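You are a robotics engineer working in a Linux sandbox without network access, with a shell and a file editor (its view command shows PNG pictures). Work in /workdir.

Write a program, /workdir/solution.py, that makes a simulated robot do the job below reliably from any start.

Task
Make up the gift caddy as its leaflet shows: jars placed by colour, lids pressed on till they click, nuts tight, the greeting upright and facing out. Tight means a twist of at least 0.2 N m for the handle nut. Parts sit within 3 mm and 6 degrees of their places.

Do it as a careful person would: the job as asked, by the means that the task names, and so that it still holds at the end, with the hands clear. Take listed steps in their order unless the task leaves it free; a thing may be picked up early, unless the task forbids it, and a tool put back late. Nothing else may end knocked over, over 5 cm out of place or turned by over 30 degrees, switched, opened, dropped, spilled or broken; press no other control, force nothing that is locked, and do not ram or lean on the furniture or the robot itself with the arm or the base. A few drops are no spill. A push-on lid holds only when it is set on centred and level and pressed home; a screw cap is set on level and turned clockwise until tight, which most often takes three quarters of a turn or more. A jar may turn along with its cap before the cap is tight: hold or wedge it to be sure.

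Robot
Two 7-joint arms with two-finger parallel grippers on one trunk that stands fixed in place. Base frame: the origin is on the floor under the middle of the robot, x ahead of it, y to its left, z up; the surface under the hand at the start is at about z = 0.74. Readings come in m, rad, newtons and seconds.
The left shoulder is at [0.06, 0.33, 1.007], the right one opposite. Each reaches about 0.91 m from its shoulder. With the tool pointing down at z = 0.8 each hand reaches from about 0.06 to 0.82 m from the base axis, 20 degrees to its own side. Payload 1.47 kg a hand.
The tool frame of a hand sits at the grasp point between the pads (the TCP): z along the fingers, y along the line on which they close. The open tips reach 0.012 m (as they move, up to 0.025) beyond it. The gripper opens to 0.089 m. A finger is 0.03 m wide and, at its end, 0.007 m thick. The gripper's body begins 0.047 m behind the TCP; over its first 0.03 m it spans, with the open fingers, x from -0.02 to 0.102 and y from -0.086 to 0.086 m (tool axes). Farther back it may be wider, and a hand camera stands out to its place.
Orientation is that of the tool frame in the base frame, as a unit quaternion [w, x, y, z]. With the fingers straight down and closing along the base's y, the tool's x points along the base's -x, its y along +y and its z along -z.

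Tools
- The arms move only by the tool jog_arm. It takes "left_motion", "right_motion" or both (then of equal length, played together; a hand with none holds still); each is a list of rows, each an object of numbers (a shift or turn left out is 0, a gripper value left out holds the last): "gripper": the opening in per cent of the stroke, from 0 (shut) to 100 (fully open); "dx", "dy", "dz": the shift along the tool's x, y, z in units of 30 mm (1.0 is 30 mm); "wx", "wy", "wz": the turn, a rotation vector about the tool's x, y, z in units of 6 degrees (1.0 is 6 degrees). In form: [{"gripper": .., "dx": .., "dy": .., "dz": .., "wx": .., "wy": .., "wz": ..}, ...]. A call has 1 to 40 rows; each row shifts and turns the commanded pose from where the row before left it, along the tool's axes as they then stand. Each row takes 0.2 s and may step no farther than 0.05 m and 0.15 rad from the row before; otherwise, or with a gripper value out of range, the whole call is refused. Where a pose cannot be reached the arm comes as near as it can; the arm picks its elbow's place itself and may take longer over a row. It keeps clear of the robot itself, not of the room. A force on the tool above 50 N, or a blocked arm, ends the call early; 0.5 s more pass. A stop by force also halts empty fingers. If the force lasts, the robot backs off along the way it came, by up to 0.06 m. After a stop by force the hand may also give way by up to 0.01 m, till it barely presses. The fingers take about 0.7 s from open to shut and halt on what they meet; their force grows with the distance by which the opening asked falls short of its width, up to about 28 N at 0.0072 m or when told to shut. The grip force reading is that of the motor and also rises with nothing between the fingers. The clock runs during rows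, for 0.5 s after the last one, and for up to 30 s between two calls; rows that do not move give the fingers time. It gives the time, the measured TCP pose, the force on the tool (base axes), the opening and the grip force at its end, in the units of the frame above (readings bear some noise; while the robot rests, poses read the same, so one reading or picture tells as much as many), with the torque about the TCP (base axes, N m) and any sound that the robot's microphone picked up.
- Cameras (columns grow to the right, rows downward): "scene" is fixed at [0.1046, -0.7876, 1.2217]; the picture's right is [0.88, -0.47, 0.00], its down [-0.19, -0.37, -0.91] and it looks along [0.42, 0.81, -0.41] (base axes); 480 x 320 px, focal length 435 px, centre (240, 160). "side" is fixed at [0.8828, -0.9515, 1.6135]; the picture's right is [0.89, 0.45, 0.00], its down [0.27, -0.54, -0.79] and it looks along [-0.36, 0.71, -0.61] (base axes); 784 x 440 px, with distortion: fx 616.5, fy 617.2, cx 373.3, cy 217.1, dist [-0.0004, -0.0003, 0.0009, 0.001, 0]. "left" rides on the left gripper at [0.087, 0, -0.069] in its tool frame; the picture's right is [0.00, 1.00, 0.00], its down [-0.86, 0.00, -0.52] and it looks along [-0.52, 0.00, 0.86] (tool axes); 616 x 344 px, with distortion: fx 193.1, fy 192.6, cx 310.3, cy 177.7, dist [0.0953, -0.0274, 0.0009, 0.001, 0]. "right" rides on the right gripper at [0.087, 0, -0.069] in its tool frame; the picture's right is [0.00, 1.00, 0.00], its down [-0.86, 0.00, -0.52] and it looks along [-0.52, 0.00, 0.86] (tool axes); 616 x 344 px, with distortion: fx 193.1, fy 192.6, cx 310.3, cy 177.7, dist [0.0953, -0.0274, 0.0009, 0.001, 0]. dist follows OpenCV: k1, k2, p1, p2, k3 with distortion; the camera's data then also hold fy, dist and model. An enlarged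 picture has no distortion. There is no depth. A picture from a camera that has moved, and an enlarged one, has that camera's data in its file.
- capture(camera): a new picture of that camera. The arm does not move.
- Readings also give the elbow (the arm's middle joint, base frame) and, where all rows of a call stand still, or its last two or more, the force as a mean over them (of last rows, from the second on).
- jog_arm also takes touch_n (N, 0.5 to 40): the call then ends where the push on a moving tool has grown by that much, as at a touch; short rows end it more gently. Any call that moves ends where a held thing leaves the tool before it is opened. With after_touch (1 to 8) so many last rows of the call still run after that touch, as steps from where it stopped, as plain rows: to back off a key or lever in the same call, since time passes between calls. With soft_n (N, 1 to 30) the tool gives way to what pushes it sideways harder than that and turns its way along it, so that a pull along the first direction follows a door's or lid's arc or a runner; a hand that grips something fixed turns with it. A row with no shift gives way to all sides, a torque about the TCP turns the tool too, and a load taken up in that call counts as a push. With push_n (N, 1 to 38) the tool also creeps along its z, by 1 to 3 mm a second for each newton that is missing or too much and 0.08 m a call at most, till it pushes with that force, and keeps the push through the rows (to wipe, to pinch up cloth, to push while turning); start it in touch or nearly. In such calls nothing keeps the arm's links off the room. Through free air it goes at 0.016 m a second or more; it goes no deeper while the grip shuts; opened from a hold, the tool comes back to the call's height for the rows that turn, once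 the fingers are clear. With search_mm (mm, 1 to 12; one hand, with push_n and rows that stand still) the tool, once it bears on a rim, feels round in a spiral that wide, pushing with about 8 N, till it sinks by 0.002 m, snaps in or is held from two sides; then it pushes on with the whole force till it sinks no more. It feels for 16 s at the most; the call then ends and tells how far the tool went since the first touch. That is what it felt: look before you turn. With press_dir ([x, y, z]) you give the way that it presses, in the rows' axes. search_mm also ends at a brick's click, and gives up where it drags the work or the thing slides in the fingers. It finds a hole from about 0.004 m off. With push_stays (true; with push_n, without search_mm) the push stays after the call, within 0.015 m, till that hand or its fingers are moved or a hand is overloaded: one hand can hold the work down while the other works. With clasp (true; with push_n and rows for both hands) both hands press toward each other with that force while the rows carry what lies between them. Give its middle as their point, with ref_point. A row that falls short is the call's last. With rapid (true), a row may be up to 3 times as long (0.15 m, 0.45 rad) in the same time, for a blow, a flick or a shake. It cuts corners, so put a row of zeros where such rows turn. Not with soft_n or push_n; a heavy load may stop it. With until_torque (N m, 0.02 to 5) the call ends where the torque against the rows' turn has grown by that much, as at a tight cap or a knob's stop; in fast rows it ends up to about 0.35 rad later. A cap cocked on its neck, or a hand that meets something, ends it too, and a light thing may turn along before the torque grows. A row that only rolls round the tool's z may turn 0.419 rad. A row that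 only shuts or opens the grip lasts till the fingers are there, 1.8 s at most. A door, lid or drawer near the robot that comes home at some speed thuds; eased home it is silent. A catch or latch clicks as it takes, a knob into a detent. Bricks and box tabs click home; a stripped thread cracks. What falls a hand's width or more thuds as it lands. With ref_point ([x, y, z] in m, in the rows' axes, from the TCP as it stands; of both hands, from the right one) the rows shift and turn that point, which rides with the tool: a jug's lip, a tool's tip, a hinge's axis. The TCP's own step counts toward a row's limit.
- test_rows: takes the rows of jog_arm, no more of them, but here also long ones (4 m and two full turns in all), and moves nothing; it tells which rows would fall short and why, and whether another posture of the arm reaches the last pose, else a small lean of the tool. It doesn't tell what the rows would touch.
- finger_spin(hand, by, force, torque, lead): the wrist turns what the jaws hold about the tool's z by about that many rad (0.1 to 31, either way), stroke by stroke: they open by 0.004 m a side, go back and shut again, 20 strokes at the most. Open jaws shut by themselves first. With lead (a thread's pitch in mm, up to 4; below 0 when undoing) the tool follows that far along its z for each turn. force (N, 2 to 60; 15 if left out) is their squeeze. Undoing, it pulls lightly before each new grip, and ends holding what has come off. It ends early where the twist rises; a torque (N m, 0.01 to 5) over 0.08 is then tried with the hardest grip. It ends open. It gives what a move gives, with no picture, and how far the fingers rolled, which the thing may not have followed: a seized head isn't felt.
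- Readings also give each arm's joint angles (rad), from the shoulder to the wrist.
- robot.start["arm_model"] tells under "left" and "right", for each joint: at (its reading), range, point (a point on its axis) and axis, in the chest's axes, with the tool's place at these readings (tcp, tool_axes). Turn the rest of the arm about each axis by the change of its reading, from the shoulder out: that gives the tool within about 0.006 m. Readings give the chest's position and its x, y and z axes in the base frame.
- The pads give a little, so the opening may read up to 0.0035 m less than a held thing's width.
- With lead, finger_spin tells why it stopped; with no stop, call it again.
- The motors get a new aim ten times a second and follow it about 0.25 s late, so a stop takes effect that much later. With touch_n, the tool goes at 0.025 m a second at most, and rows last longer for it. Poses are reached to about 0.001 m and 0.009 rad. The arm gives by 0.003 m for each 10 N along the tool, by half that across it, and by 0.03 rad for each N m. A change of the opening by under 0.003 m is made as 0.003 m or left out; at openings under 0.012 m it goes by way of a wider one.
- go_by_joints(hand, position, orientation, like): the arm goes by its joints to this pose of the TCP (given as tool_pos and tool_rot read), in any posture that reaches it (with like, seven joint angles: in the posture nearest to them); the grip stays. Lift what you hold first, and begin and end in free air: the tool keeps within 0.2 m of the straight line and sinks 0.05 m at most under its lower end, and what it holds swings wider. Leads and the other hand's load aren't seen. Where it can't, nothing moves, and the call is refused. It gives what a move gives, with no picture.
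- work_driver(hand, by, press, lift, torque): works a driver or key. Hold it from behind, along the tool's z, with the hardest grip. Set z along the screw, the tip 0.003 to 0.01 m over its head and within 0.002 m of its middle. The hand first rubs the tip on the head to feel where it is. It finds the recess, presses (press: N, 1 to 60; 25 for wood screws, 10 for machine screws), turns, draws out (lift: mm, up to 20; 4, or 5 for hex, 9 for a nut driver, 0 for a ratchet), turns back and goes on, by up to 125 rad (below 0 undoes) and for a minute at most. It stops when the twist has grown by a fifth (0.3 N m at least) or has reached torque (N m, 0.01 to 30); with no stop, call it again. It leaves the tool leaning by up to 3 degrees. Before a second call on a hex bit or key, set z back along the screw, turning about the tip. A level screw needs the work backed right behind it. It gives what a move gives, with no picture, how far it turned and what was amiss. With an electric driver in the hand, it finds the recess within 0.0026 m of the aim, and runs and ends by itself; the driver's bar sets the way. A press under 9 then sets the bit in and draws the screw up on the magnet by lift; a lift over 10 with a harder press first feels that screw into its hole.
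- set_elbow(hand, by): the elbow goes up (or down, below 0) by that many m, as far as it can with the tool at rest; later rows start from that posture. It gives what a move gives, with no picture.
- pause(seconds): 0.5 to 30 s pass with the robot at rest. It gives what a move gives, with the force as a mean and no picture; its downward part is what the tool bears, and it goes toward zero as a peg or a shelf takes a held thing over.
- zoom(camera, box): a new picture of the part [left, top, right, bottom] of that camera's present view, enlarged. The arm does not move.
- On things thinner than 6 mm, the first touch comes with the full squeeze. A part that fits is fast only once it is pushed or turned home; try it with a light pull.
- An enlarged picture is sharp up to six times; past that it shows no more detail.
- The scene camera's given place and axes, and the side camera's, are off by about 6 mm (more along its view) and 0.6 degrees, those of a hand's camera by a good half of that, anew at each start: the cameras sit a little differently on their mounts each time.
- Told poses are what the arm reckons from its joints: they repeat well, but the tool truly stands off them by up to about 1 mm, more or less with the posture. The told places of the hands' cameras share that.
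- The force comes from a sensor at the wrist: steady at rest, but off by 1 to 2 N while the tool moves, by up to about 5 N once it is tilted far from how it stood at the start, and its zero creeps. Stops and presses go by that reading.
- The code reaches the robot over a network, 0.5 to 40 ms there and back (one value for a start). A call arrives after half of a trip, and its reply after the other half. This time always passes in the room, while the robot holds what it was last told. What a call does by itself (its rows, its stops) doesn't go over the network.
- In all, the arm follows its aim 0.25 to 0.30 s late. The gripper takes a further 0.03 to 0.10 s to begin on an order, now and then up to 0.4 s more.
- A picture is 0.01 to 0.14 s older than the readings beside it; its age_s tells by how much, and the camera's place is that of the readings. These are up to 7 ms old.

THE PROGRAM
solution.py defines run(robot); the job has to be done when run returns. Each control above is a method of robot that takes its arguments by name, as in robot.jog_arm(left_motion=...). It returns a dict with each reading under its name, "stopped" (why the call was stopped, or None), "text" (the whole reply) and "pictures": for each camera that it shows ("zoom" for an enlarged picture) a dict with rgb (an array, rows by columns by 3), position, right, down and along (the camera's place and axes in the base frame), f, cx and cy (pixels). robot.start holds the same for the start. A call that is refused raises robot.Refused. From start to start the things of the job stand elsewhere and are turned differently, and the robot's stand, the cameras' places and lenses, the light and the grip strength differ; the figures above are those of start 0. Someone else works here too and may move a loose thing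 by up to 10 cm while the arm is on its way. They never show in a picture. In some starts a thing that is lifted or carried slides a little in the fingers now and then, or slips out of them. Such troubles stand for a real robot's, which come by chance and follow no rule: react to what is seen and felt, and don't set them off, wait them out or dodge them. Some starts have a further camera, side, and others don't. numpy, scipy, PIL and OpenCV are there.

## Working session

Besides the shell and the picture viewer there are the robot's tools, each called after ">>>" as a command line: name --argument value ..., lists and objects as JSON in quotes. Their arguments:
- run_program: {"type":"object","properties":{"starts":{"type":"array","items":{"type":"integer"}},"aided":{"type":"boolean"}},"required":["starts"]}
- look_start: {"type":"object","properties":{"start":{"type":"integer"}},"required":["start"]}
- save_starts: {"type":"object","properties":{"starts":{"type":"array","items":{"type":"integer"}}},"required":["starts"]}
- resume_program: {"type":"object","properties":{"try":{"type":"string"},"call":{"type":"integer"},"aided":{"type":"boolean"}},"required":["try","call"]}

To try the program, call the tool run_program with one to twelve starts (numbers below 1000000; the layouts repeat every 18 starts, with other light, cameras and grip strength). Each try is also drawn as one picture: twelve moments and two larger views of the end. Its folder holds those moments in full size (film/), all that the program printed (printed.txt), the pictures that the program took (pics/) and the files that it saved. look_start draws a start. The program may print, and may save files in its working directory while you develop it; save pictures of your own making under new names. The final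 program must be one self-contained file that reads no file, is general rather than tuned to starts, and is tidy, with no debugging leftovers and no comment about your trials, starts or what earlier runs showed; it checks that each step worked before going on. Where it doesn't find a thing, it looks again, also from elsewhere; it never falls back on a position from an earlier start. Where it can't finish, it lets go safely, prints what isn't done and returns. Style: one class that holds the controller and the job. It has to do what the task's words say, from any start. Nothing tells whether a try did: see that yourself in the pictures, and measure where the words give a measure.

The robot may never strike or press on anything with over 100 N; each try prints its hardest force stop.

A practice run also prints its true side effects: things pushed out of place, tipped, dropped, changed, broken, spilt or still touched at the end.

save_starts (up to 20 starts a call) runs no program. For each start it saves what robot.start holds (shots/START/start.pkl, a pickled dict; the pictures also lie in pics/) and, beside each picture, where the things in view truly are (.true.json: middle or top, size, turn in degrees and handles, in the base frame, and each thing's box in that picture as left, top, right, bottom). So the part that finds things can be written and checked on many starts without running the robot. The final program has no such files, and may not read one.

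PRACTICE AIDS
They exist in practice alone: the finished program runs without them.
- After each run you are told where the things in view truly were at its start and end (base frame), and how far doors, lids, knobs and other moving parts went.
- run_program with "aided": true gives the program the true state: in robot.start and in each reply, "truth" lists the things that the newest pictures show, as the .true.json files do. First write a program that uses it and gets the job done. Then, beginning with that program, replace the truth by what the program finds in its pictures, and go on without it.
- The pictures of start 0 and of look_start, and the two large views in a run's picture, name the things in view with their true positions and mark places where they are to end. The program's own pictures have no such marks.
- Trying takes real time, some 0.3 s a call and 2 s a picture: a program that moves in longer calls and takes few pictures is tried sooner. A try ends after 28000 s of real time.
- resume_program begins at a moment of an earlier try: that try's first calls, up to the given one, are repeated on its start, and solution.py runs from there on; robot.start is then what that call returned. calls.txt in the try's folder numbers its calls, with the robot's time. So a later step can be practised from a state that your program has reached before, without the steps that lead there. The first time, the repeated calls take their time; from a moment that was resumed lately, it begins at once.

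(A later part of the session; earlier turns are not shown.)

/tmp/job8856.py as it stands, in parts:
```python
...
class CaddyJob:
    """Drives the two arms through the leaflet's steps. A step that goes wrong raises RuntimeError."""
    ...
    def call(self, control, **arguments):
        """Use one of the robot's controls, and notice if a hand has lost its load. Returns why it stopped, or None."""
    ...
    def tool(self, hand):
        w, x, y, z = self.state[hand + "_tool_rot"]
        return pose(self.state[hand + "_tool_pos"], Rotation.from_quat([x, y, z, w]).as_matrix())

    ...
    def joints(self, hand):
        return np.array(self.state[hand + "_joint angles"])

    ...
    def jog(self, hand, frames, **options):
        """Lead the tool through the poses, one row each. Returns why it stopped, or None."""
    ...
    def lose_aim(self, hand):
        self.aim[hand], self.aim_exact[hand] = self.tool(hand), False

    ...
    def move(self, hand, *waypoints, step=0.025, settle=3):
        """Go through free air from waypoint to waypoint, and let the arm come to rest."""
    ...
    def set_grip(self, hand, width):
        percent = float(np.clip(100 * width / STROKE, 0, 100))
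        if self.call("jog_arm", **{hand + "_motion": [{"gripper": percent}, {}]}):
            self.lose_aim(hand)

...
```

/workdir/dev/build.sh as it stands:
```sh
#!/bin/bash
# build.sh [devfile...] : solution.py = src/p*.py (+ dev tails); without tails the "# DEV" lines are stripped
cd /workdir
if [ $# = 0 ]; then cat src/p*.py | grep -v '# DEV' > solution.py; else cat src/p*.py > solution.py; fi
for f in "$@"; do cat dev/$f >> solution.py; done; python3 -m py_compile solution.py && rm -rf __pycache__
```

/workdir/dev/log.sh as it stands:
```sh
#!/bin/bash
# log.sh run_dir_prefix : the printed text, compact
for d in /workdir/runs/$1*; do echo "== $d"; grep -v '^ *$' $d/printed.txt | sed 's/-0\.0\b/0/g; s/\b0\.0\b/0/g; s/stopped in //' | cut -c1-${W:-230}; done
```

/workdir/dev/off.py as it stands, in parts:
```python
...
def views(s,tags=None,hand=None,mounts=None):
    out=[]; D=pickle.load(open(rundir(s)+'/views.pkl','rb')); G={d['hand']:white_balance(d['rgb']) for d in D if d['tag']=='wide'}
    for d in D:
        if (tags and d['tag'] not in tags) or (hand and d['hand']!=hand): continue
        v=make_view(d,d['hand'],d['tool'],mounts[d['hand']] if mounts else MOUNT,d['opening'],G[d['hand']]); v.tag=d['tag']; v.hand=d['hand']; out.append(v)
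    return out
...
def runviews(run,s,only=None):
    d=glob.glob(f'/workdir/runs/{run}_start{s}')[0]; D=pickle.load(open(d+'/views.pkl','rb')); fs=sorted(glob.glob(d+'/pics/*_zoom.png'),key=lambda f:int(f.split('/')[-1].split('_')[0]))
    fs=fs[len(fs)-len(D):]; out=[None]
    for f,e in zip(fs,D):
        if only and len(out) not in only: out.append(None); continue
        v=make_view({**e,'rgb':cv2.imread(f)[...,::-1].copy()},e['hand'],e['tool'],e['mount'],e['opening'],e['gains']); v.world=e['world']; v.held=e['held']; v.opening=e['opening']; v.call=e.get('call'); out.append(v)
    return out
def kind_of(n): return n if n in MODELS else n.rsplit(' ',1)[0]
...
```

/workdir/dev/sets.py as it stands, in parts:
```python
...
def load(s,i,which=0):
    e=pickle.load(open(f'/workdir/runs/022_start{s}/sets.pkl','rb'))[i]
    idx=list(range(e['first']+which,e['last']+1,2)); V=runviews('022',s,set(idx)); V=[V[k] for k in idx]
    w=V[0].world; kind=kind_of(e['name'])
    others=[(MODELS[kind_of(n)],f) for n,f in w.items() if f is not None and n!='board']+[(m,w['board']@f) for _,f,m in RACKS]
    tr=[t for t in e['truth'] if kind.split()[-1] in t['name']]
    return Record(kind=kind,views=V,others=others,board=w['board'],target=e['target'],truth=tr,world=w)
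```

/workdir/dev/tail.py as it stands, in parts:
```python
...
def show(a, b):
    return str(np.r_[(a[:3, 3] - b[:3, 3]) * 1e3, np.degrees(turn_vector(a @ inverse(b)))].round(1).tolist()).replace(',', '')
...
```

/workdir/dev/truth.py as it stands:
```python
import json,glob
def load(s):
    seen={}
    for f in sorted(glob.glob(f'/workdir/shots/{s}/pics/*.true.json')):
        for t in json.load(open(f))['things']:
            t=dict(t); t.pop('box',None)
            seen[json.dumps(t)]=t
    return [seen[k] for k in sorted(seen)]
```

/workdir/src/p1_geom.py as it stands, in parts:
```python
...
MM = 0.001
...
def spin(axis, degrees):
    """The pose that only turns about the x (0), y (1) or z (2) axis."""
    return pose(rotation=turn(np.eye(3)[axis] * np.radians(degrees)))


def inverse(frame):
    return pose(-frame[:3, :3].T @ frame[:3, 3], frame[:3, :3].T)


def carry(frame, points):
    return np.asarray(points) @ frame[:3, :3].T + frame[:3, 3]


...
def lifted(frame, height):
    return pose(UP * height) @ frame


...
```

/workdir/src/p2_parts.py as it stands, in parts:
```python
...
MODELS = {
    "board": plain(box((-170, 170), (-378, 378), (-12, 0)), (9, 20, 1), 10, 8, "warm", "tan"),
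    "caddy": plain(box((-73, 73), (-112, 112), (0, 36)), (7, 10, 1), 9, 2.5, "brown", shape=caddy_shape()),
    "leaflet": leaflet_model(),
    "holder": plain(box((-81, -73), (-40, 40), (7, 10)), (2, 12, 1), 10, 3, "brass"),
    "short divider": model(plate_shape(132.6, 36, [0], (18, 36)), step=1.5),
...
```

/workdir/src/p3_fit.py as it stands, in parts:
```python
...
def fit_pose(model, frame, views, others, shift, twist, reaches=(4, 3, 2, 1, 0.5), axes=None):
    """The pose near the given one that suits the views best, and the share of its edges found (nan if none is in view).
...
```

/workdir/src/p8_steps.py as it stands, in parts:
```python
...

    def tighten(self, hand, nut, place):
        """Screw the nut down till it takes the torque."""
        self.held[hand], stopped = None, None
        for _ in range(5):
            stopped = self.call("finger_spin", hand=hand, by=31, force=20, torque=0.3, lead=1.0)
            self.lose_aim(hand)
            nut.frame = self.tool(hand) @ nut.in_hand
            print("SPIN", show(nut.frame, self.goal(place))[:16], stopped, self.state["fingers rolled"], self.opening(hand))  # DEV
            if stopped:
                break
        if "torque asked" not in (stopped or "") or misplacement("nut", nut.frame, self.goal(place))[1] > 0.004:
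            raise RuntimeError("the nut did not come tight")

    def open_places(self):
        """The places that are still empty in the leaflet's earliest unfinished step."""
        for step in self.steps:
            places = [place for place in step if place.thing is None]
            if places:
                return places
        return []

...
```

```bash
cd /workdir/dev && cat > t.py <<'E'
from off import *
for s in (8,18):
    L=pickle.load(open(f'/workdir/runs/024_start{s}/log.pkl','rb'))
    for i,(n,name,k,o) in enumerate(L):
        if name=='finger_spin':
            h=k['hand']; p=L[i-1][3] if 'clock' in L[i-1][3] else None
            print(s,n,h,round(o['clock']-p['clock']),((np.array(o[h+'_tool_pos'])-p[h+'_tool_pos'])*1e3).round(1),o[h+'_wrist_force'],o[h+'_moment'],np.round(p[h+'_joint angles'],2)[[0,2,4,6]],np.round(o[h+'_joint angles'],2)[[0,2,4,6]],o['fingers rolled'], np.round(o[h+'_tool_rot'],3))
    print([o['text'] for n,name,k,o in L if name=='finger_spin'][2][:700].split('left_tool_pos')[0])
E
python3 t.py; grep -n "finger_spin" /workdir/runs/019_start28/calls.txt | head -3
```

```text
8 662 right 64 [-0.5  0.8 -6.8] [0.5, -0.5, -1.1] [0.03, 0.08, 0.03] [ 0.73  0.01 -0.03 -0.83] [ 0.85 -0.29  0.22  2.76] 19.373 [-0.009 -0.496  0.868 -0.01 ]
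8 663 right 63 [-0.6  2.  -3. ] [0.6, -0.4, -1.2] [0.04, 0.09, 0.03] [ 0.85 -0.29  0.22  2.76] [ 0.84 -0.26  0.21  2.78] 15.708 [-0.008 -0.489  0.872 -0.007]
8 664 right 24 [-0.6  1.4  0.4] [0.6, -0.3, -1.2] [0.01, 0.08, 0.02] [ 0.84 -0.26  0.21  2.78] [ 0.76 -0.06  0.05  1.48] 2.321 [ 0.009  0.927 -0.374 -0.002]
8 728 right 64 [-3.4 -2.6 -4.8] [0.9, -0.4, -1.0] [0.02, 0.12, 0.02] [ 0.48  0.06 -0.06 -0.73] [ 0.59 -0.08 -0.02  2.74] 19.199 [-0.02  -0.448  0.894 -0.018]
8 729 right 61 [ 0.1 -1.5 -3.5] [0.6, -0.4, -0.9] [0.03, 0.09, 0.03] [ 0.59 -0.08 -0.02  2.74] [ 0.55 -0.04 -0.02  2.74] 15.708 [-0.022 -0.447  0.894 -0.014]
8 730 right 24 [ 0.2  0.7 -1.1] [0.6, -0.5, -1.1] [0.05, 0.09, 0.03] [ 0.55 -0.04 -0.02  2.74] [ 0.45  0.08 -0.05  1.61] 2.321 [ 0.025  0.862 -0.506  0.002]
clock: 1267.8

18 604 right 64 [ 0.6 -1.4 -2.5] [0.5, 0.5, -0.2] [-0.08, 0.1, 0.01] [ 0.77  0.02 -0.03 -0.78] [ 0.99 -0.34  0.23  2.94] 19.548 [-0.008 -0.42   0.908 -0.006]
18 605 right 60 [ 0.7  1.2 -3.7] [0.5, 0.3, -0.2] [-0.06, 0.09, 0.01] [ 0.99 -0.34  0.23  2.94] [ 0.93 -0.26  0.19  2.78] 15.533 [-0.009 -0.498  0.867  0.006]
18 606 right 24 [ 0.5 -1.6  0. ] [0.4, 0.5, 0.0] [-0.09, 0.09, 0.01] [ 0.93 -0.26  0.19  2.78] [ 0.8  -0.05  0.05  1.65] 2.321 [ 0.004  0.901 -0.434 -0.009]
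18 664 left 61 [-0.6  1.1 -2.4] [1.6, -0.3, 0.6] [0.05, 0.24, 0.0] [ 0.56  0.24 -0.14 -0.77] [ 0.24  0.7  -0.43 -2.7 ] 17.802 [ 0.004  0.264  0.965 -0.002]
18 665 left 60 [-0.7  0.2 -1.3] [1.3, 0.0, 0.5] [-0.01, 0.19, 0.01] [ 0.24  0.7  -0.43 -2.7 ] [ 0.21  0.75 -0.46 -2.87] 15.882 [-0.002  0.349  0.937 -0.007]
18 666 left 33 [ 0.4 -0.4 -0.9] [1.3, -0.2, 1.0] [0.03, 0.21, 0.0] [ 0.21  0.75 -0.46 -2.87] [ 0.53  0.27 -0.15 -0.25] 4.067 [ 0.007  0.862 -0.507  0.003]
clock: 1164.3

467:467 918.4 s finger_spin
468:468 977.7 s finger_spin
469:469 1001.6 s finger_spin
```

```bash
cd /workdir && W=260 dev/log.sh 024_start18 | sed -n '/DONE yellow jar 4/,/DONE bar/p' | grep  "CENTRE\|PRESS\|DONE\|CONFIRM .* jar" | cut -c1-200 | head -40; cd dev; cat > t.py <<'E'
from off import *
import off; off.print=lambda *a,**k:None
run,s=sys.argv[1],int(sys.argv[2])
D=pickle.load(open(f'/workdir/runs/{run}_start{s}/views.pkl','rb'))
idx=[i+1 for i,d in enumerate(D) if d['f']<420 and d['call']>int(sys.argv[3])]
V=runviews(run,s,set(idx))
for i in idx:
    v=V[i]; w=v.world; items={n:(MODELS[kind_of(n)],f) for n,f in w.items() if f is not None and n not in('board','leaflet') and not(v.held and v.held[0]==n)}
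    if v.held: items['h']=(MODELS[kind_of(v.held[0])],v.tool@v.held[1])
    c,fd=fit_pose(MODELS['caddy'],w['caddy'],[v],[x for n,x in items.items() if n!='caddy'],(3,3,.5),(.05,.05,1),(4,3,2,1,.5,.3))
    if not fd>.7: continue
    out=[]
    for n,(m,f) in items.items():
        p=carry(inverse(w['caddy']),f[:3,3])
        if n.startswith('lid') and abs(p[2]-.058)<.006 and abs(p[1])<.1:
            g,fl=fit_pose(m,f,[v],[x for k,x in items.items() if k!=n],(3,3,.01),(.01,.01,.01),(4,3,2,1,.5,.3)); q=carry(inverse(c),g[:3,3])*1e3
            out.append((round(p[1]/.068),np.sign(p[0]),f'{q[0]-np.sign(p[0])*34.3:4.1f},{q[1]-round(p[1]/.068)*68:4.1f}' if fl>.6 else '    -    '))
    print(i,v.call,v.hand[0],' | '.join(o[2] for o in sorted(out)))
E
python3 t.py 024 18 520
```

```text
CK 324 DONE yellow jar 4 [1.3 1. ] [0.5 1.2 1.0 0 0 0.1]
CK 324 [125] [126] [127] [128] TRACK 0.91 [0.4 -0.3 0.3 0 0 0.2] CONFIRM yellow jar 3 0.8 [0.3 0 0 0 0 0]
CONFIRM yellow jar 4 0.8 [0.1 -0.4 0 0 0 0]
CONFIRM green jar 6 0.82 [0 0.4 0 0 0 0]
CONFIRM green jar 5 0.81 [-0.5 0.1 0 0 0 0]
CONFIRM orange jar 8 0.79 [0.1 0.6 0 0 0 0]
CONFIRM orange jar 7 0.82 [-0.3 0.1 0 0 0 0]
PRESS None [-5.4 3.1 -16.0 0 0 0] [0.5 0 0 -0.8 -0.9 -0.2] [-1.7 -0.3 24. ] snap
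CK 368 CENTRE [-0.8  0.7 -0. ] False
DONE lid 9 [0.  1.4] [0 0 -1.4 0 0 0]
PRESS None [-3.0 1.9 -12.0 0 0 0] [-0.3 -0.1 -0.7 -0.3 -0.5 0.1] [-1.9  0.6 16.6] snap
CK 395 CENTRE [-1.3 -0.3 -0. ] False
DONE lid 10 [0. 0.] [0 0 0 0 0 0]
PRESS None [-3.6 2.1 -12.0 0 0 0] [-0.3 -0.1 -1.2 -0.2 -0.5 0.1] [-0.6  0.6 16.2] snap
CK 422 CENTRE [-1.4  1.1 -0. ] True
CK 442 CENTRE [-0.8  0.8 -0. ] False
DONE lid 11 [0.  0.8] [0 0 -0.8 0 0 140.2]
PRESS None [-4.4 2.1 -16.0 0 0 0] [0.1 0.2 -0.7 -0.2 -0.8 0.1] [-2.4  1.6 20.7] snap
CK 481 CENTRE [-0.2  0.3 -0. ] False
DONE lid 14 [0. 0.] [0 0 0 0 0 0]
PRESS None [-3.7 3.0 -16.0 0 0 0] [-0.3 0.1 -1.0 -0.4 -0.6 -0.1] [-2.1  1.6 20.8] snap
CK 510 CENTRE [-1.3  0.7 -0. ] False
DONE lid 13 [0.  0.3] [0 0 -0.3 0 0 0]
PRESS None [-3.0 2.6 -12.0 0 0 0] [-0.3 0.2 -0.5 -0.5 -0.7 0] [-0.9  0.1 15.1] snap
CK 538 CENTRE [-0.5  0.4 -0. ] False
DONE lid 12 [0.  1.3] [0 0 -1.3 0 0 0]
CK 565 DONE bar 15 [0.1 0.3] [-0.1 -0.1 0 0.1 0.4 0]
192 522 l  2.3, 1.1 |  1.7,-1.7 |  0.5,-0.0 |  0.9, 0.8 |  1.7,-0.5
195 535 l  0.9,-0.3 |  1.1,-0.7 |  1.2,-1.5 |  0.3, 0.2 |  1.8, 0.5 |  1.3,-0.2
199 548 r  0.4, 1.3 |  0.3,-0.2 | -0.4,-0.6 |  0.1, 0.0 |  3.2,-1.1 |  1.0, 0.1
200 550 r     -     |     -     |  1.3,-1.7 |     -     |  2.6,-0.8 |     -    
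201 554 r     -     |     -     | -0.2,-0.4 |  0.2, 0.4 |  1.9,-0.0 | -0.6, 1.2
202 555 r     -     |     -     | -0.3,-0.6 | -0.3, 0.4 |  1.8, 0.1 | -0.7, 1.1
205 562 r  1.0, 0.1 |  2.1,-0.3 | -0.2,-1.4 | -0.3, 0.4 |  2.0,-0.3 |     -    
206 563 r  0.7, 0.1 |  2.0,-0.3 | -0.5,-1.3 | -0.4, 0.5 |  2.0,-0.2 | -0.8, 0.5
220 599 r -0.5, 1.5 | -0.4, 0.4 |     -     |     -     |  0.7,-0.6 |  1.0, 0.8
223 609 r  1.9, 1.3 |     -     |  1.8,-1.4 | -0.3, 0.8 |  1.0, 0.1 |  0.5, 0.2
238 659 l  1.2,-1.9 | -0.6,-0.1 |     -     |     -     |  1.6, 0.4 |  1.6,-0.9
241 669 l  2.1,-1.9 |  0.1,-0.2 |  1.4,-3.3 |  0.2,-0.8 | -0.2, 0.6 |  0.1,-1.0
253 714 r  1.8, 1.6 |  0.3, 0.8 |  1.2,-2.3 |  0.1, 0.4 |  0.4,-0.8 |  0.5, 1.7
257 719 r  1.9, 1.4 |  1.1,-1.3 |  0.8,-2.2 | -1.6, 2.0 |     -     |  1.1, 1.9
```

```bash
cd /workdir && python3 - <<'E'
s=open('src/p8_steps.py').read()
a=s.index('    def tighten'); b=s.index('    def open_places')
s=s[:a]+'''    def tighten(self, hand, nut, place):
        """Screw the nut down till it takes the torque. The hand wanders as it spins, so it is set back after each stroke."""
        self.held[hand], start, rolled = None, self.aim[hand], 0.0
        for _ in range(25):
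            stopped = self.call("finger_spin", hand=hand, by=2.6, force=20, torque=0.3, lead=1.0)
            self.lose_aim(hand)
            rolled += self.state["fingers rolled"]
            print("SPIN", show(self.tool(hand), lifted(start, -rolled / (2 * np.pi) * MM))[:16], (stopped or "")[:40], self.state["fingers rolled"], self.state["clock"], self.joints(hand)[[2, 6]].round(1))  # DEV
            if stopped:
                break
            self.move(hand, lifted(start, -rolled / (2 * np.pi) * MM))
        if "torque asked" not in (stopped or ""):
            raise RuntimeError("the nut did not come tight")

'''+s[b:]
open('src/p8_steps.py','w').write(s)
E
cat > dev/stop.py <<'E'
_adv = CaddyJob.advance
class Stop(BaseException): pass
LEGS = [int(open('/workdir/dev/legs.txt').read())]
def advance(self, places):
    if LEGS[0] == 0: raise ValueError('enough')
    LEGS[0] -= 1
    return _adv(self, places)
CaddyJob.advance = advance
E
echo 1 > dev/legs.txt; dev/build.sh tail.py stop.py; cp runs/024_start8/ck_653.pkl dev/ck.pkl
```

```text
(no output)
```

>>> resume_program --try "024_start8" --call 653

```text
start 8: the program ran to its end; ended at 1340 s after 45 calls; force stops 0; side effects: none; picture: runs/025_start8/film.png
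truly, at the start (base frame, m): gift caddy middle [0.57, 0.02, 0.825], turned -90.0 degrees; long divider middle [0.67, -0.24, 0.77], turned -90.0 degrees; short divider middle [0.605, -0.22, 0.77], turned -90.0 degrees; short divider middle [0.54, -0.22, 0.77], turned -90.0 degrees; plain roll jar middle [0.588, 0.269, 0.782], turned -90.0 degrees; plain roll jar middle [0.675, 0.397, 0.782], turned 113.0 degrees; seaweed roll jar middle [0.673, 0.183, 0.782], turned -90.0 degrees; seaweed roll jar middle [0.588, 0.355, 0.782], turned -90.0 degrees; chilli roll jar middle [0.588, 0.183, 0.782], turned -90.0 degrees; chilli roll jar middle [0.673, 0.269, 0.782], turned -90.0 degrees; carrying bar middle [0.425, 0.02, 0.758], turned -90.0 degrees; greeting plaque middle [0.465, -0.18, 0.774], turned -90.0 degrees; handle nut middle [0.418, -0.261, 0.759], turned 95.0 degrees; handle nut middle [0.388, -0.371, 0.75], turned -16.0 degrees; jar lid middle [0.405, 0.252, 0.759], turned 5.0 degrees; jar lid middle [0.522, 0.406, 0.757], turned 93.0 degrees
truly, at the end (base frame, m): gift caddy middle [0.541, 0.024, 0.825], turned -106.0 degrees; long divider middle [0.545, 0.023, 0.778], turned -106.0 degrees; short divider middle [0.555, 0.056, 0.778], turned 164.0 degrees; short divider middle [0.536, -0.01, 0.778], turned 164.0 degrees; plain roll jar middle [0.532, 0.097, 0.79], turned -55.0 degrees; plain roll jar middle [0.597, 0.077, 0.79], turned 32.0 degrees; seaweed roll jar middle [0.511, 0.029, 0.79], turned -129.0 degrees; seaweed roll jar middle [0.578, 0.013, 0.79], turned -79.0 degrees; chilli roll jar middle [0.494, -0.033, 0.79], turned -67.0 degrees; chilli roll jar middle [0.561, -0.053, 0.79], turned -83.0 degrees; carrying bar middle [0.546,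 0.023, 0.883], turned -106.0 degrees; greeting plaque middle [0.465, -0.18, 0.774], turned -90.0 degrees; handle nut middle [0.576, 0.126, 0.896], turned 141.0 degrees; handle nut middle [0.388, -0.371, 0.75], turned -17.0 degrees; jar lid middle [0.578, 0.013, 0.817], turned 48.0 degrees; jar lid middle [0.494, -0.033, 0.817], turned -63.0 degrees
```

```bash
cd /workdir; dev/log.sh 025 | head -24; python3 - <<'E'
import pickle
L=pickle.load(open('/workdir/runs/025_start8/log.pkl','rb'))
o=[o for n,name,k,o in L if name=='finger_spin'][-1]; print([l for l in o['text'].split('\n') if not l.startswith(('left','right','chest'))])
E
```

```text
== /workdir/runs/025_start8
CK 653 LEG 1104.6 right place
[1] [2] TRACK 0.8 [0.1 -0.3 0.1 0 0 -0.1] [3] [4] ALIGN 0.83 0.3 -0.2 -0.1] HELD 0.61 [-0.5 0.2 0.4 0.1 1.9 0] ARRIVE [0.4 -0.2 -0.4 0.1 0.2 0.1] LOWER row 10  [-0.1 0.2 5.6 0.1 0.3 0.3] [0.7, -0.2, -0.8]
SPIN [-0.2 -1.0 -0.6   2.601 1125.0 [-0.2  1.7]
SPIN [-1.1 0.2 0 0.  2.601 1138.8 [-0.2  1.7]
SPIN [-0.5 -0.5 -0.7   2.601 1152.7 [-0.2  1.7]
SPIN [-0.5 -0.8 0   2.601 1166.4 [-0.2  1.7]
SPIN [0 0.6 0.7 0  2.601 1180.2 [-0.2  1.7]
SPIN [-0.3 -0.8 1.0 0  2.601 1193.7 [-0.2  1.7]
SPIN [-0.8 0.1 0.9 0.  2.601 1207.1 [-0.1  1.7]
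SPIN [-0.6 -0.2 1.6 0  2.601 1221.0 [-0.1  1.7]
SPIN [-1.6 0.7 -0.5 0  2.601 1235.1 [-0.1  1.7]
SPIN [1.3 0.8 0.4 0.4  2.601 1248.8 [-0.1  1.7]
SPIN [-0.1 1.1 0.6 0.  2.601 1262.5 [-0.1  1.7]
SPIN [0.5 -1.0 1.1 0.  2.601 1276.3 [-0.1  1.7]
SPIN [-0.6 1.2 1.6 0.  2.601 1290.0 [-0.1  1.7]
SPIN [-0.3 0.2 -0.3 0  2.601 1304.0 [-0.1  1.7]
SPIN [-0.5 1.5 0.1 0.  2.601 1318.7 [-0.1  1.7]
SPIN [0.7 -0.7 0.4 0. the twist at the wrist rose to the torqu 0.367 1336.9 [ 0.2 -0.3]
[5] [6] TRACK 0.24 [0.6 1.1 -0.2 0 0 -0.2] [7] [8] ALIGN 0.28 0 0 0] CONFIRM nut 16 0.67 [0.4 -0.6 1.1 0 0 0]
CK 698 Traceback (most recent call last):
  File "solution.py", line 2435, in run
    j.work()
    ~~~~~~^^
['clock: 1336.9', 'fingers rolled: 0.367', 'strokes: 2', 'stopped: the twist at the wrist rose to the torque asked for']
```

```bash
cd /workdir && python3 - <<'E'
import pickle
L=pickle.load(open('/workdir/runs/024_start8/log.pkl','rb'))
print([(n,o['right_wrist_force']) for n,name,k,o in L if 743<=n<=749 and 'right_wrist_force' in o])
E
cat > dev/exp.py <<'E'
def tighten(self, hand, nut, place):
    self.held[hand], start, rolled = None, self.aim[hand], 0.0
    idle = self.state[hand + "_moment"][2]
    def at_(a): return lifted(start, -(rolled + a) / (2 * np.pi) * MM) @ spin(2, np.degrees(a))
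    for k in range(18):
        if k: self.set_grip(hand, 0)
        if rolled < 35:
            stopped = self.jog(hand, [at_(a) for a in np.arange(1, 21) * 0.13], until_torque=0.1)
            print('FAST', (stopped or '')[:50], show(self.tool(hand), at_(2.6)), self.state[hand + "_moment"][2], self.state[hand + "_wrist_force"], self.state['clock'])
        else:
            over = 0
            for a in np.arange(1, 27) * 0.1:
                self.jog(hand, [at_(a - .05), at_(a), at_(a)])
                m = self.state[hand + "_moment"][2] - idle; print(f'{m:.2f}', end=' ')
                if m > 0.15: print(self.state[hand + "_wrist_force"], end=' ')
                over += m > 0.22
                if over > 2: print('ROLLED', rolled + a); return
            print()
        self.set_grip(hand, 0.036)
        rolled += 2.6
        self.move(hand, at_(0), settle=1)
CaddyJob.tighten = tighten
E
dev/build.sh tail.py stop.py exp.py
```

```text
[(743, [0.9, -0.6, -0.9]), (744, [0.8, -0.7, -0.8]), (745, [0.0, -3.3, -3.4]), (748, [0.6, 1.7, -4.7]), (749, [0.6, -0.6, -1.2])]
```

>>> resume_program --try "024_start8" --call 653

```text
start 8: the program ran to its end; ended at 1350 s after 86 calls; force stops 0; side effects: none; picture: runs/026_start8/film.png
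truly, at the start (base frame, m): gift caddy middle [0.57, 0.02, 0.825], turned -90.0 degrees; long divider middle [0.67, -0.24, 0.77], turned -90.0 degrees; short divider middle [0.605, -0.22, 0.77], turned -90.0 degrees; short divider middle [0.54, -0.22, 0.77], turned -90.0 degrees; plain roll jar middle [0.588, 0.269, 0.782], turned -90.0 degrees; plain roll jar middle [0.675, 0.397, 0.782], turned 113.0 degrees; seaweed roll jar middle [0.673, 0.183, 0.782], turned -90.0 degrees; seaweed roll jar middle [0.588, 0.355, 0.782], turned -90.0 degrees; chilli roll jar middle [0.588, 0.183, 0.782], turned -90.0 degrees; chilli roll jar middle [0.673, 0.269, 0.782], turned -90.0 degrees; carrying bar middle [0.425, 0.02, 0.758], turned -90.0 degrees; greeting plaque middle [0.465, -0.18, 0.774], turned -90.0 degrees; handle nut middle [0.418, -0.261, 0.759], turned 95.0 degrees; handle nut middle [0.388, -0.371, 0.75], turned -16.0 degrees; jar lid middle [0.405, 0.252, 0.759], turned 5.0 degrees; jar lid middle [0.522, 0.406, 0.757], turned 93.0 degrees
truly, at the end (base frame, m): gift caddy middle [0.571, 0.02, 0.825], turned -91.0 degrees; long divider middle [0.575, 0.021, 0.778], turned -91.0 degrees; short divider middle [0.576, 0.054, 0.778], turned 179.0 degrees; short divider middle [0.575, -0.013, 0.778], turned 179.0 degrees; plain roll jar middle [0.543, 0.088, 0.79], turned -40.0 degrees; plain roll jar middle [0.611, 0.086, 0.79], turned 47.0 degrees; seaweed roll jar middle [0.54, 0.018, 0.79], turned -114.0 degrees; seaweed roll jar middle [0.609, 0.019, 0.79], turned -64.0 degrees; chilli roll jar middle [0.539, -0.047, 0.79], turned -53.0 degrees; chilli roll jar middle [0.609, -0.049, 0.79], turned -68.0 degrees; carrying bar middle [0.576, 0.019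, 0.883], turned -91.0 degrees; greeting plaque middle [0.465, -0.18, 0.774], turned -90.0 degrees; handle nut middle [0.577, 0.128, 0.896], turned -119.0 degrees; handle nut middle [0.388, -0.371, 0.75], turned -17.0 degrees; jar lid middle [0.609, 0.019, 0.817], turned 64.0 degrees; jar lid middle [0.539, -0.047, 0.817], turned -49.0 degrees
```

```bash
cd /workdir; W=500 dev/log.sh 026 | head -22
```

```text
== /workdir/runs/026_start8
CK 653 LEG 1104.6 right place
[1] [2] TRACK 0.8 [-0.3 -0.4 -0.1 0 0 -0.1] [3] [4] ALIGN 0.84 0.3 -0.2 -0.1] HELD 0.69 [-0.2 -0.1 -0.1 0 1.3 0] ARRIVE [-0.2 0 0 0 -0.3 0.1] LOWER row 9 ( [-0.3 0.1 6.1 0 -0.3 0.1] [0.5, -0.4, -0.4]
FAST  [-0.3 0.2 -0.3 0 0 0] -0.01 [-1.0, 0.4, -2.9] 1121.8
FAST  [0.3 -0.3 -0.1 0 0.1 -0.1] -0.02 [0, -0.4, -2.5] 1135.0
FAST  [0 -0.4 0.6 -0.2 0.2 -0.3] 0.01 [0, -0.4, -2.6] 1148.6
FAST  [-0.3 0 1.3 0 0.1 -0.2] 0.05 [1.0, 0.6, -0.7] 1161.9
FAST  [0.3 -0.7 1.5 -0.2 0 -0.1] 0 [0.1, 0.1, -2.5] 1175.1
FAST  [0.1 -0.4 2.1 0 0.4 -0.5] 0.01 [0.9, 1.0, -1.3] 1189.5
FAST  [-0.6 -0.2 2.5 0.1 0.1 -0.2] 0.03 [0.6, -0.8, -2.6] 1204.4
FAST  [0.1 -0.1 2.6 0 0.1 -0.7] 0 [0.7, 0.2, -1.1] 1218.4
FAST  [0.6 -0.8 3.1 0 0.2 -0.6] 0.01 [0.4, -0.1, -2.9] 1233.0
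FAST  [-0.4 -0.3 3.1 0.2 0.2 -0.5] 0.03 [1.3, 1.1, -1.0] 1245.8
FAST  [0 0.1 3.9 -0.1 0.2 -0.5] 0 [0.2, -0.4, -2.5] 1259.0
FAST  [0.3 0 4.0 -0.1 0.3 -0.7] 0 [0.2, -0.5, -2.9] 1273.4
FAST  [0.1 0 4.6 -0.1 0 -0.5] 0 [0, -0.1, -2.4] 1287.6
FAST  [0.5 -0.2 4.8 -0.2 0.1 -0.6] 0 [0.1, 0.4, -1.9] 1301.3
Setback: the right hand fell short
[5] [6] [7] [8] [9] [10] TRACK 0.89 [-0.3 0.6 0 0 0 -0.5] CK 739 Traceback (most recent call last):
  File "solution.py", line 2435, in run
    j.work()
    ~~~~~~^^
```

```bash
cd /workdir && cat > dev/exp.py <<'E'
def tighten(self, hand, nut, place):
    self.held[hand], start, rolled = None, self.aim[hand], 0.0
    idle = self.state[hand + "_moment"][2]
    def at_(a): return start @ spin(2, np.degrees(a))
    for k in range(18):
        if k: self.set_grip(hand, 0)
        if rolled < 35:
            stopped = self.jog(hand, [at_(a) for a in np.arange(1, 11) * 0.26], until_torque=0.1)
            print('FAST', (stopped or '')[:50], show(self.tool(hand), at_(2.6))[:16], self.state[hand + "_moment"][2], self.state['clock'])
        else:
            over = 0
            for a in np.arange(1, 27) * 0.1:
                self.jog(hand, [at_(a - .05), at_(a), at_(a)])
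                m = self.state[hand + "_moment"][2] - idle; print(f'{m:.2f}', end=' ')
                if m > 0.15: print(self.state[hand + "_wrist_force"], end=' ')
                over += abs(m) > 0.2
                if over > 3: print('ROLLED', rolled + a); return
            print()
        self.set_grip(hand, 0.036)
        rolled += 2.6
        self.jog(hand, [at_(a) for a in np.arange(9, -1, -1) * 0.26] + [start := lifted(start, -0.00041)])
CaddyJob.tighten = tighten
E
dev/build.sh tail.py stop.py exp.py; dev/log.sh 024_start8 | grep "CENTRE\|CONFIRM .* jar.*" | sed -n '/yellow jar 4/,$p' | tail -14 | cut -c1-120
```

```text
CK 341 [134] [135] [136] [137] TRACK 0.88 [-0.3 0.6 0.5 0 0 0] CONFIRM yellow jar 3 0.73 [0 0.5 0 0 0 0]
CONFIRM yellow jar 4 0.83 [-0.4 -0.1 0 0 0 0]
CONFIRM green jar 6 0.81 [0.2 0.4 0 0 0 0]
CONFIRM green jar 5 0.72 [-0.6 0 0 0 0 0]
CONFIRM orange jar 7 0.75 [-0.2 0.4 0 0 0 0]
CONFIRM orange jar 8 0.74 [-0.6 -0.2 0 0 0 0]
CK 380 CENTRE [-1.2  0.8  0. ] False
CK 408 CENTRE [-0.9  1.3 -0. ] False
CK 437 CENTRE [-1.1  1.6 -0. ] True
CK 458 CENTRE [-0.4  1.7 -0. ] False
CK 489 CENTRE [ 0.4  0.9 -0. ] False
CK 520 CENTRE [-0.3  0.3 -0. ] False
CK 562 [206] [207] [208] [209] TRACK 0.88 [-0.5 -0.7 0.4 0 0 0] CONFIRM orange jar 8 0.71 [0.1 0.4 0 0 0 0]
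CK 606 CENTRE [-0.6  1.  -0. ] False
```

>>> resume_program --try "024_start8" --call 653

```text
start 8: the program ran to its end; ended at 1142 s after 19 calls; force stops 0; side effects: none; picture: runs/027_start8/film.png
truly, at the start (base frame, m): gift caddy middle [0.57, 0.02, 0.825], turned -90.0 degrees; long divider middle [0.67, -0.24, 0.77], turned -90.0 degrees; short divider middle [0.605, -0.22, 0.77], turned -90.0 degrees; short divider middle [0.54, -0.22, 0.77], turned -90.0 degrees; plain roll jar middle [0.588, 0.269, 0.782], turned -90.0 degrees; plain roll jar middle [0.675, 0.397, 0.782], turned 113.0 degrees; seaweed roll jar middle [0.673, 0.183, 0.782], turned -90.0 degrees; seaweed roll jar middle [0.588, 0.355, 0.782], turned -90.0 degrees; chilli roll jar middle [0.588, 0.183, 0.782], turned -90.0 degrees; chilli roll jar middle [0.673, 0.269, 0.782], turned -90.0 degrees; carrying bar middle [0.425, 0.02, 0.758], turned -90.0 degrees; greeting plaque middle [0.465, -0.18, 0.774], turned -90.0 degrees; handle nut middle [0.418, -0.261, 0.759], turned 95.0 degrees; handle nut middle [0.388, -0.371, 0.75], turned -16.0 degrees; jar lid middle [0.405, 0.252, 0.759], turned 5.0 degrees; jar lid middle [0.522, 0.406, 0.757], turned 93.0 degrees
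truly, at the end (base frame, m): gift caddy middle [0.571, 0.02, 0.825], turned -90.0 degrees; long divider middle [0.575, 0.02, 0.778], turned -90.0 degrees; short divider middle [0.576, 0.054, 0.778], turned -180.0 degrees; short divider middle [0.575, -0.014, 0.778], turned -180.0 degrees; plain roll jar middle [0.542, 0.088, 0.79], turned -39.0 degrees; plain roll jar middle [0.61, 0.087, 0.79], turned 48.0 degrees; seaweed roll jar middle [0.541, 0.018, 0.79], turned -113.0 degrees; seaweed roll jar middle [0.609, 0.02, 0.79], turned -63.0 degrees; chilli roll jar middle [0.541, -0.048, 0.79], turned -52.0 degrees; chilli roll jar middle [0.61, -0.048, 0.79], turned -67.0 degrees; carrying bar middle [0.576, 0.019, 0.883], turned -90.0 degrees; greeting plaque middle [0.465, -0.18, 0.774], turned -90.0 degrees; handle nut middle [0.43, -0.206, 0.759], turned 82.0 degrees; handle nut middle [0.388, -0.371, 0.75], turned -16.0 degrees; jar lid middle [0.609, 0.02, 0.817], turned 64.0 degrees; jar lid middle [0.541, -0.048, 0.817], turned -48.0 degrees
```

```bash
cd /workdir; W=700 dev/log.sh 027 | head -22
```

```text
== /workdir/runs/027_start8
CK 653 LEG 1104.6 right place
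Setback: the nut slipped out
[1] [2] [3] [4] [5] [6] CONFIRM plaque 18 0.89 [0 0.5 0 0 0 -0.4]
  LOC nut 0.61 0.89 2.5 1346 [ 431.3 -207.3  763.9] 169 False
  LOC nut 0.61 0.86 5.5 994 [ 431.5 -208.2  764.8] 2 False
  LOC nut 0.88 0.94 0 996 [ 431.3 -207.2  759. ] 0 True
  LOC nut 0.61 0.91 2.9 1373 [ 431.2 -207.3  763. ] 175 False
  LOC nut 0.58 0.9 0.9 1369 [ 432.1 -209.4  764.4] 147 False
  LOC nut 0.66 0.91 0.8 1064 [ 431.3 -206.9  761.7] 31 False
  LOC nut 0.88 0.94 0 996 [ 431.3 -207.2  759. ] 0 True
  LOC nut 0.62 0.9 3.0 1393 [ 431.3 -207.3  763. ] 176 False
  LOC nut 0.54 0.83 1.8 1385 [ 432.8 -207.3  763.7] 146 False
  LOC nut 0.71 0.93 2.1 991 [ 430.  -207.4  759.5] 21 False
FOUND nut 16 (array([ 431., -207.,  759.]), 0)
CK 672 Traceback (most recent call last):
  File "solution.py", line 2435, in run
    j.work()
    ~~~~~~^^
  File "solution.py", line 2378, in work
    self.advance(self.open_places())
    ~~~~~~~~~~~~^^^^^^^^^^^^^^^^^^^^
```

>>> resume_program --try "024_start8" --call 653

```text
start 8: the program ran to its end; ended at 1272 s after 91 calls; force stops 0; side effects: none; picture: runs/028_start8/film.png
truly, at the start (base frame, m): gift caddy middle [0.57, 0.02, 0.825], turned -90.0 degrees; long divider middle [0.67, -0.24, 0.77], turned -90.0 degrees; short divider middle [0.605, -0.22, 0.77], turned -90.0 degrees; short divider middle [0.54, -0.22, 0.77], turned -90.0 degrees; plain roll jar middle [0.588, 0.269, 0.782], turned -90.0 degrees; plain roll jar middle [0.675, 0.397, 0.782], turned 113.0 degrees; seaweed roll jar middle [0.673, 0.183, 0.782], turned -90.0 degrees; seaweed roll jar middle [0.588, 0.355, 0.782], turned -90.0 degrees; chilli roll jar middle [0.588, 0.183, 0.782], turned -90.0 degrees; chilli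 roll jar middle [0.673, 0.269, 0.782], turned -90.0 degrees; carrying bar middle [0.425, 0.02, 0.758], turned -90.0 degrees; greeting plaque middle [0.465, -0.18, 0.774], turned -90.0 degrees; handle nut middle [0.418, -0.261, 0.759], turned 95.0 degrees; handle nut middle [0.388, -0.371, 0.75], turned -16.0 degrees; jar lid middle [0.405, 0.252, 0.759], turned 5.0 degrees; jar lid middle [0.522, 0.406, 0.757], turned 93.0 degrees
truly, at the end (base frame, m): gift caddy middle [0.489, 0.066, 0.825], turned -143.0 degrees; long divider middle [0.492, 0.063, 0.778], turned -143.0 degrees; short divider middle [0.519, 0.083, 0.778], turned 128.0 degrees; short divider middle [0.465, 0.042, 0.778], turned 128.0 degrees; plain roll jar middle [0.525, 0.13, 0.79], turned -91.0 degrees; plain roll jar middle [0.566, 0.075, 0.79], turned -5.0 degrees; seaweed roll jar middle [0.468, 0.088, 0.79], turned -165.0 degrees; seaweed roll jar middle [0.512, 0.035, 0.79], turned -116.0 degrees; chilli roll jar middle [0.417, 0.047, 0.79], turned -103.0 degrees; chilli roll jar middle [0.459, -0.007, 0.79], turned -119.0 degrees; carrying bar middle [0.492, 0.062, 0.883], turned -143.0 degrees; greeting plaque middle [0.465, -0.18, 0.774], turned -90.0 degrees; handle nut middle [0.577, 0.128, 0.896], turned 109.0 degrees; handle nut middle [0.388, -0.371, 0.75], turned -17.0 degrees; jar lid middle [0.512, 0.035, 0.817], turned 12.0 degrees; jar lid middle [0.417, 0.047, 0.817], turned -99.0 degrees
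```

```bash
cd /workdir; W=700 dev/log.sh 028 | grep -v "LOC" | head -22
```

```text
== /workdir/runs/028_start8
CK 653 LEG 1104.6 right place
[1] [2] TRACK 0.8 [-0.3 -0.4 0 0 0 -0.1] [3] [4] ALIGN 0.83 0.3 -0.2 -0.1] HELD 0.74 [-0.3 -0.1 -0.1 0 1.1 0] ARRIVE [-0.3 -0.2 0 -0.2 0.3 0] LOWER row 10  [-0.4 -0.3 6.1 0 0.3 0] [0.4, -0.5, -1.0]
FAST  [0.1 -0.2 -0.7 - -0.01 1120.7
FAST  [0 -0.1 -0.6 - 0.02 1130.0
FAST  [0.5 -0.3 -0.4 - 0 1139.6
FAST  [0 0 -0.7 -0 -0.01 1148.8
FAST  [-0.3 -0.2 -0.8  0 1157.6
FAST  [-0.4 0 -1.3 - 0.02 1166.3
FAST  [-0.2 -0.1 -0.9  -0.01 1175.5
FAST  [-0.2 0.1 -0.5 0 0.02 1184.6
FAST  [-0.7 -0.1 -0.8  0.03 1192.2
FAST  [0.4 -0.3 -1.0 - 0 1200.1
FAST  [0.2 0 -0.6 -0 0 1208.8
FAST  [-0.3 -0.1 -0.4  -0.01 1217.2
FAST  [0.5 -0.3 -0.3 0 -0.01 1226.3
FAST  [-0.6 0 -0.7 - -0.01 1236.1
0.02 0.01 0.00 -0.01 -0.01 0.02 0.00 0.00 0.10 0.17 [1.2, -0.9, -4.0] 0.29 [2.0, 0, -3.1] 0.19 [1.0, -0.8, -3.6] 0.08 0.11 0.10 0.15 0.24 [1.9, -0.5, -3.5] 0.19 [2.1, -0.4, -2.2] 0.16 [0.9, -1.4, -3.0] 0.22 [0.5, -1.5, -3.6] 0.21 [0.8, -1.0, -3.1] ROLLED 38.50000000000001
[5] [6] TRACK 0.15 [-1.4 -0.5 -0.1 0 0 -0.1] [7] [8] ALIGN 0.19 0 0 0 0] CONFIRM nut 16 0.73 [1.9 -1.7 0.4 0 0 0]
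CK 744 Traceback (most recent call last):
  File "solution.py", line 2435, in run
    j.work()
```

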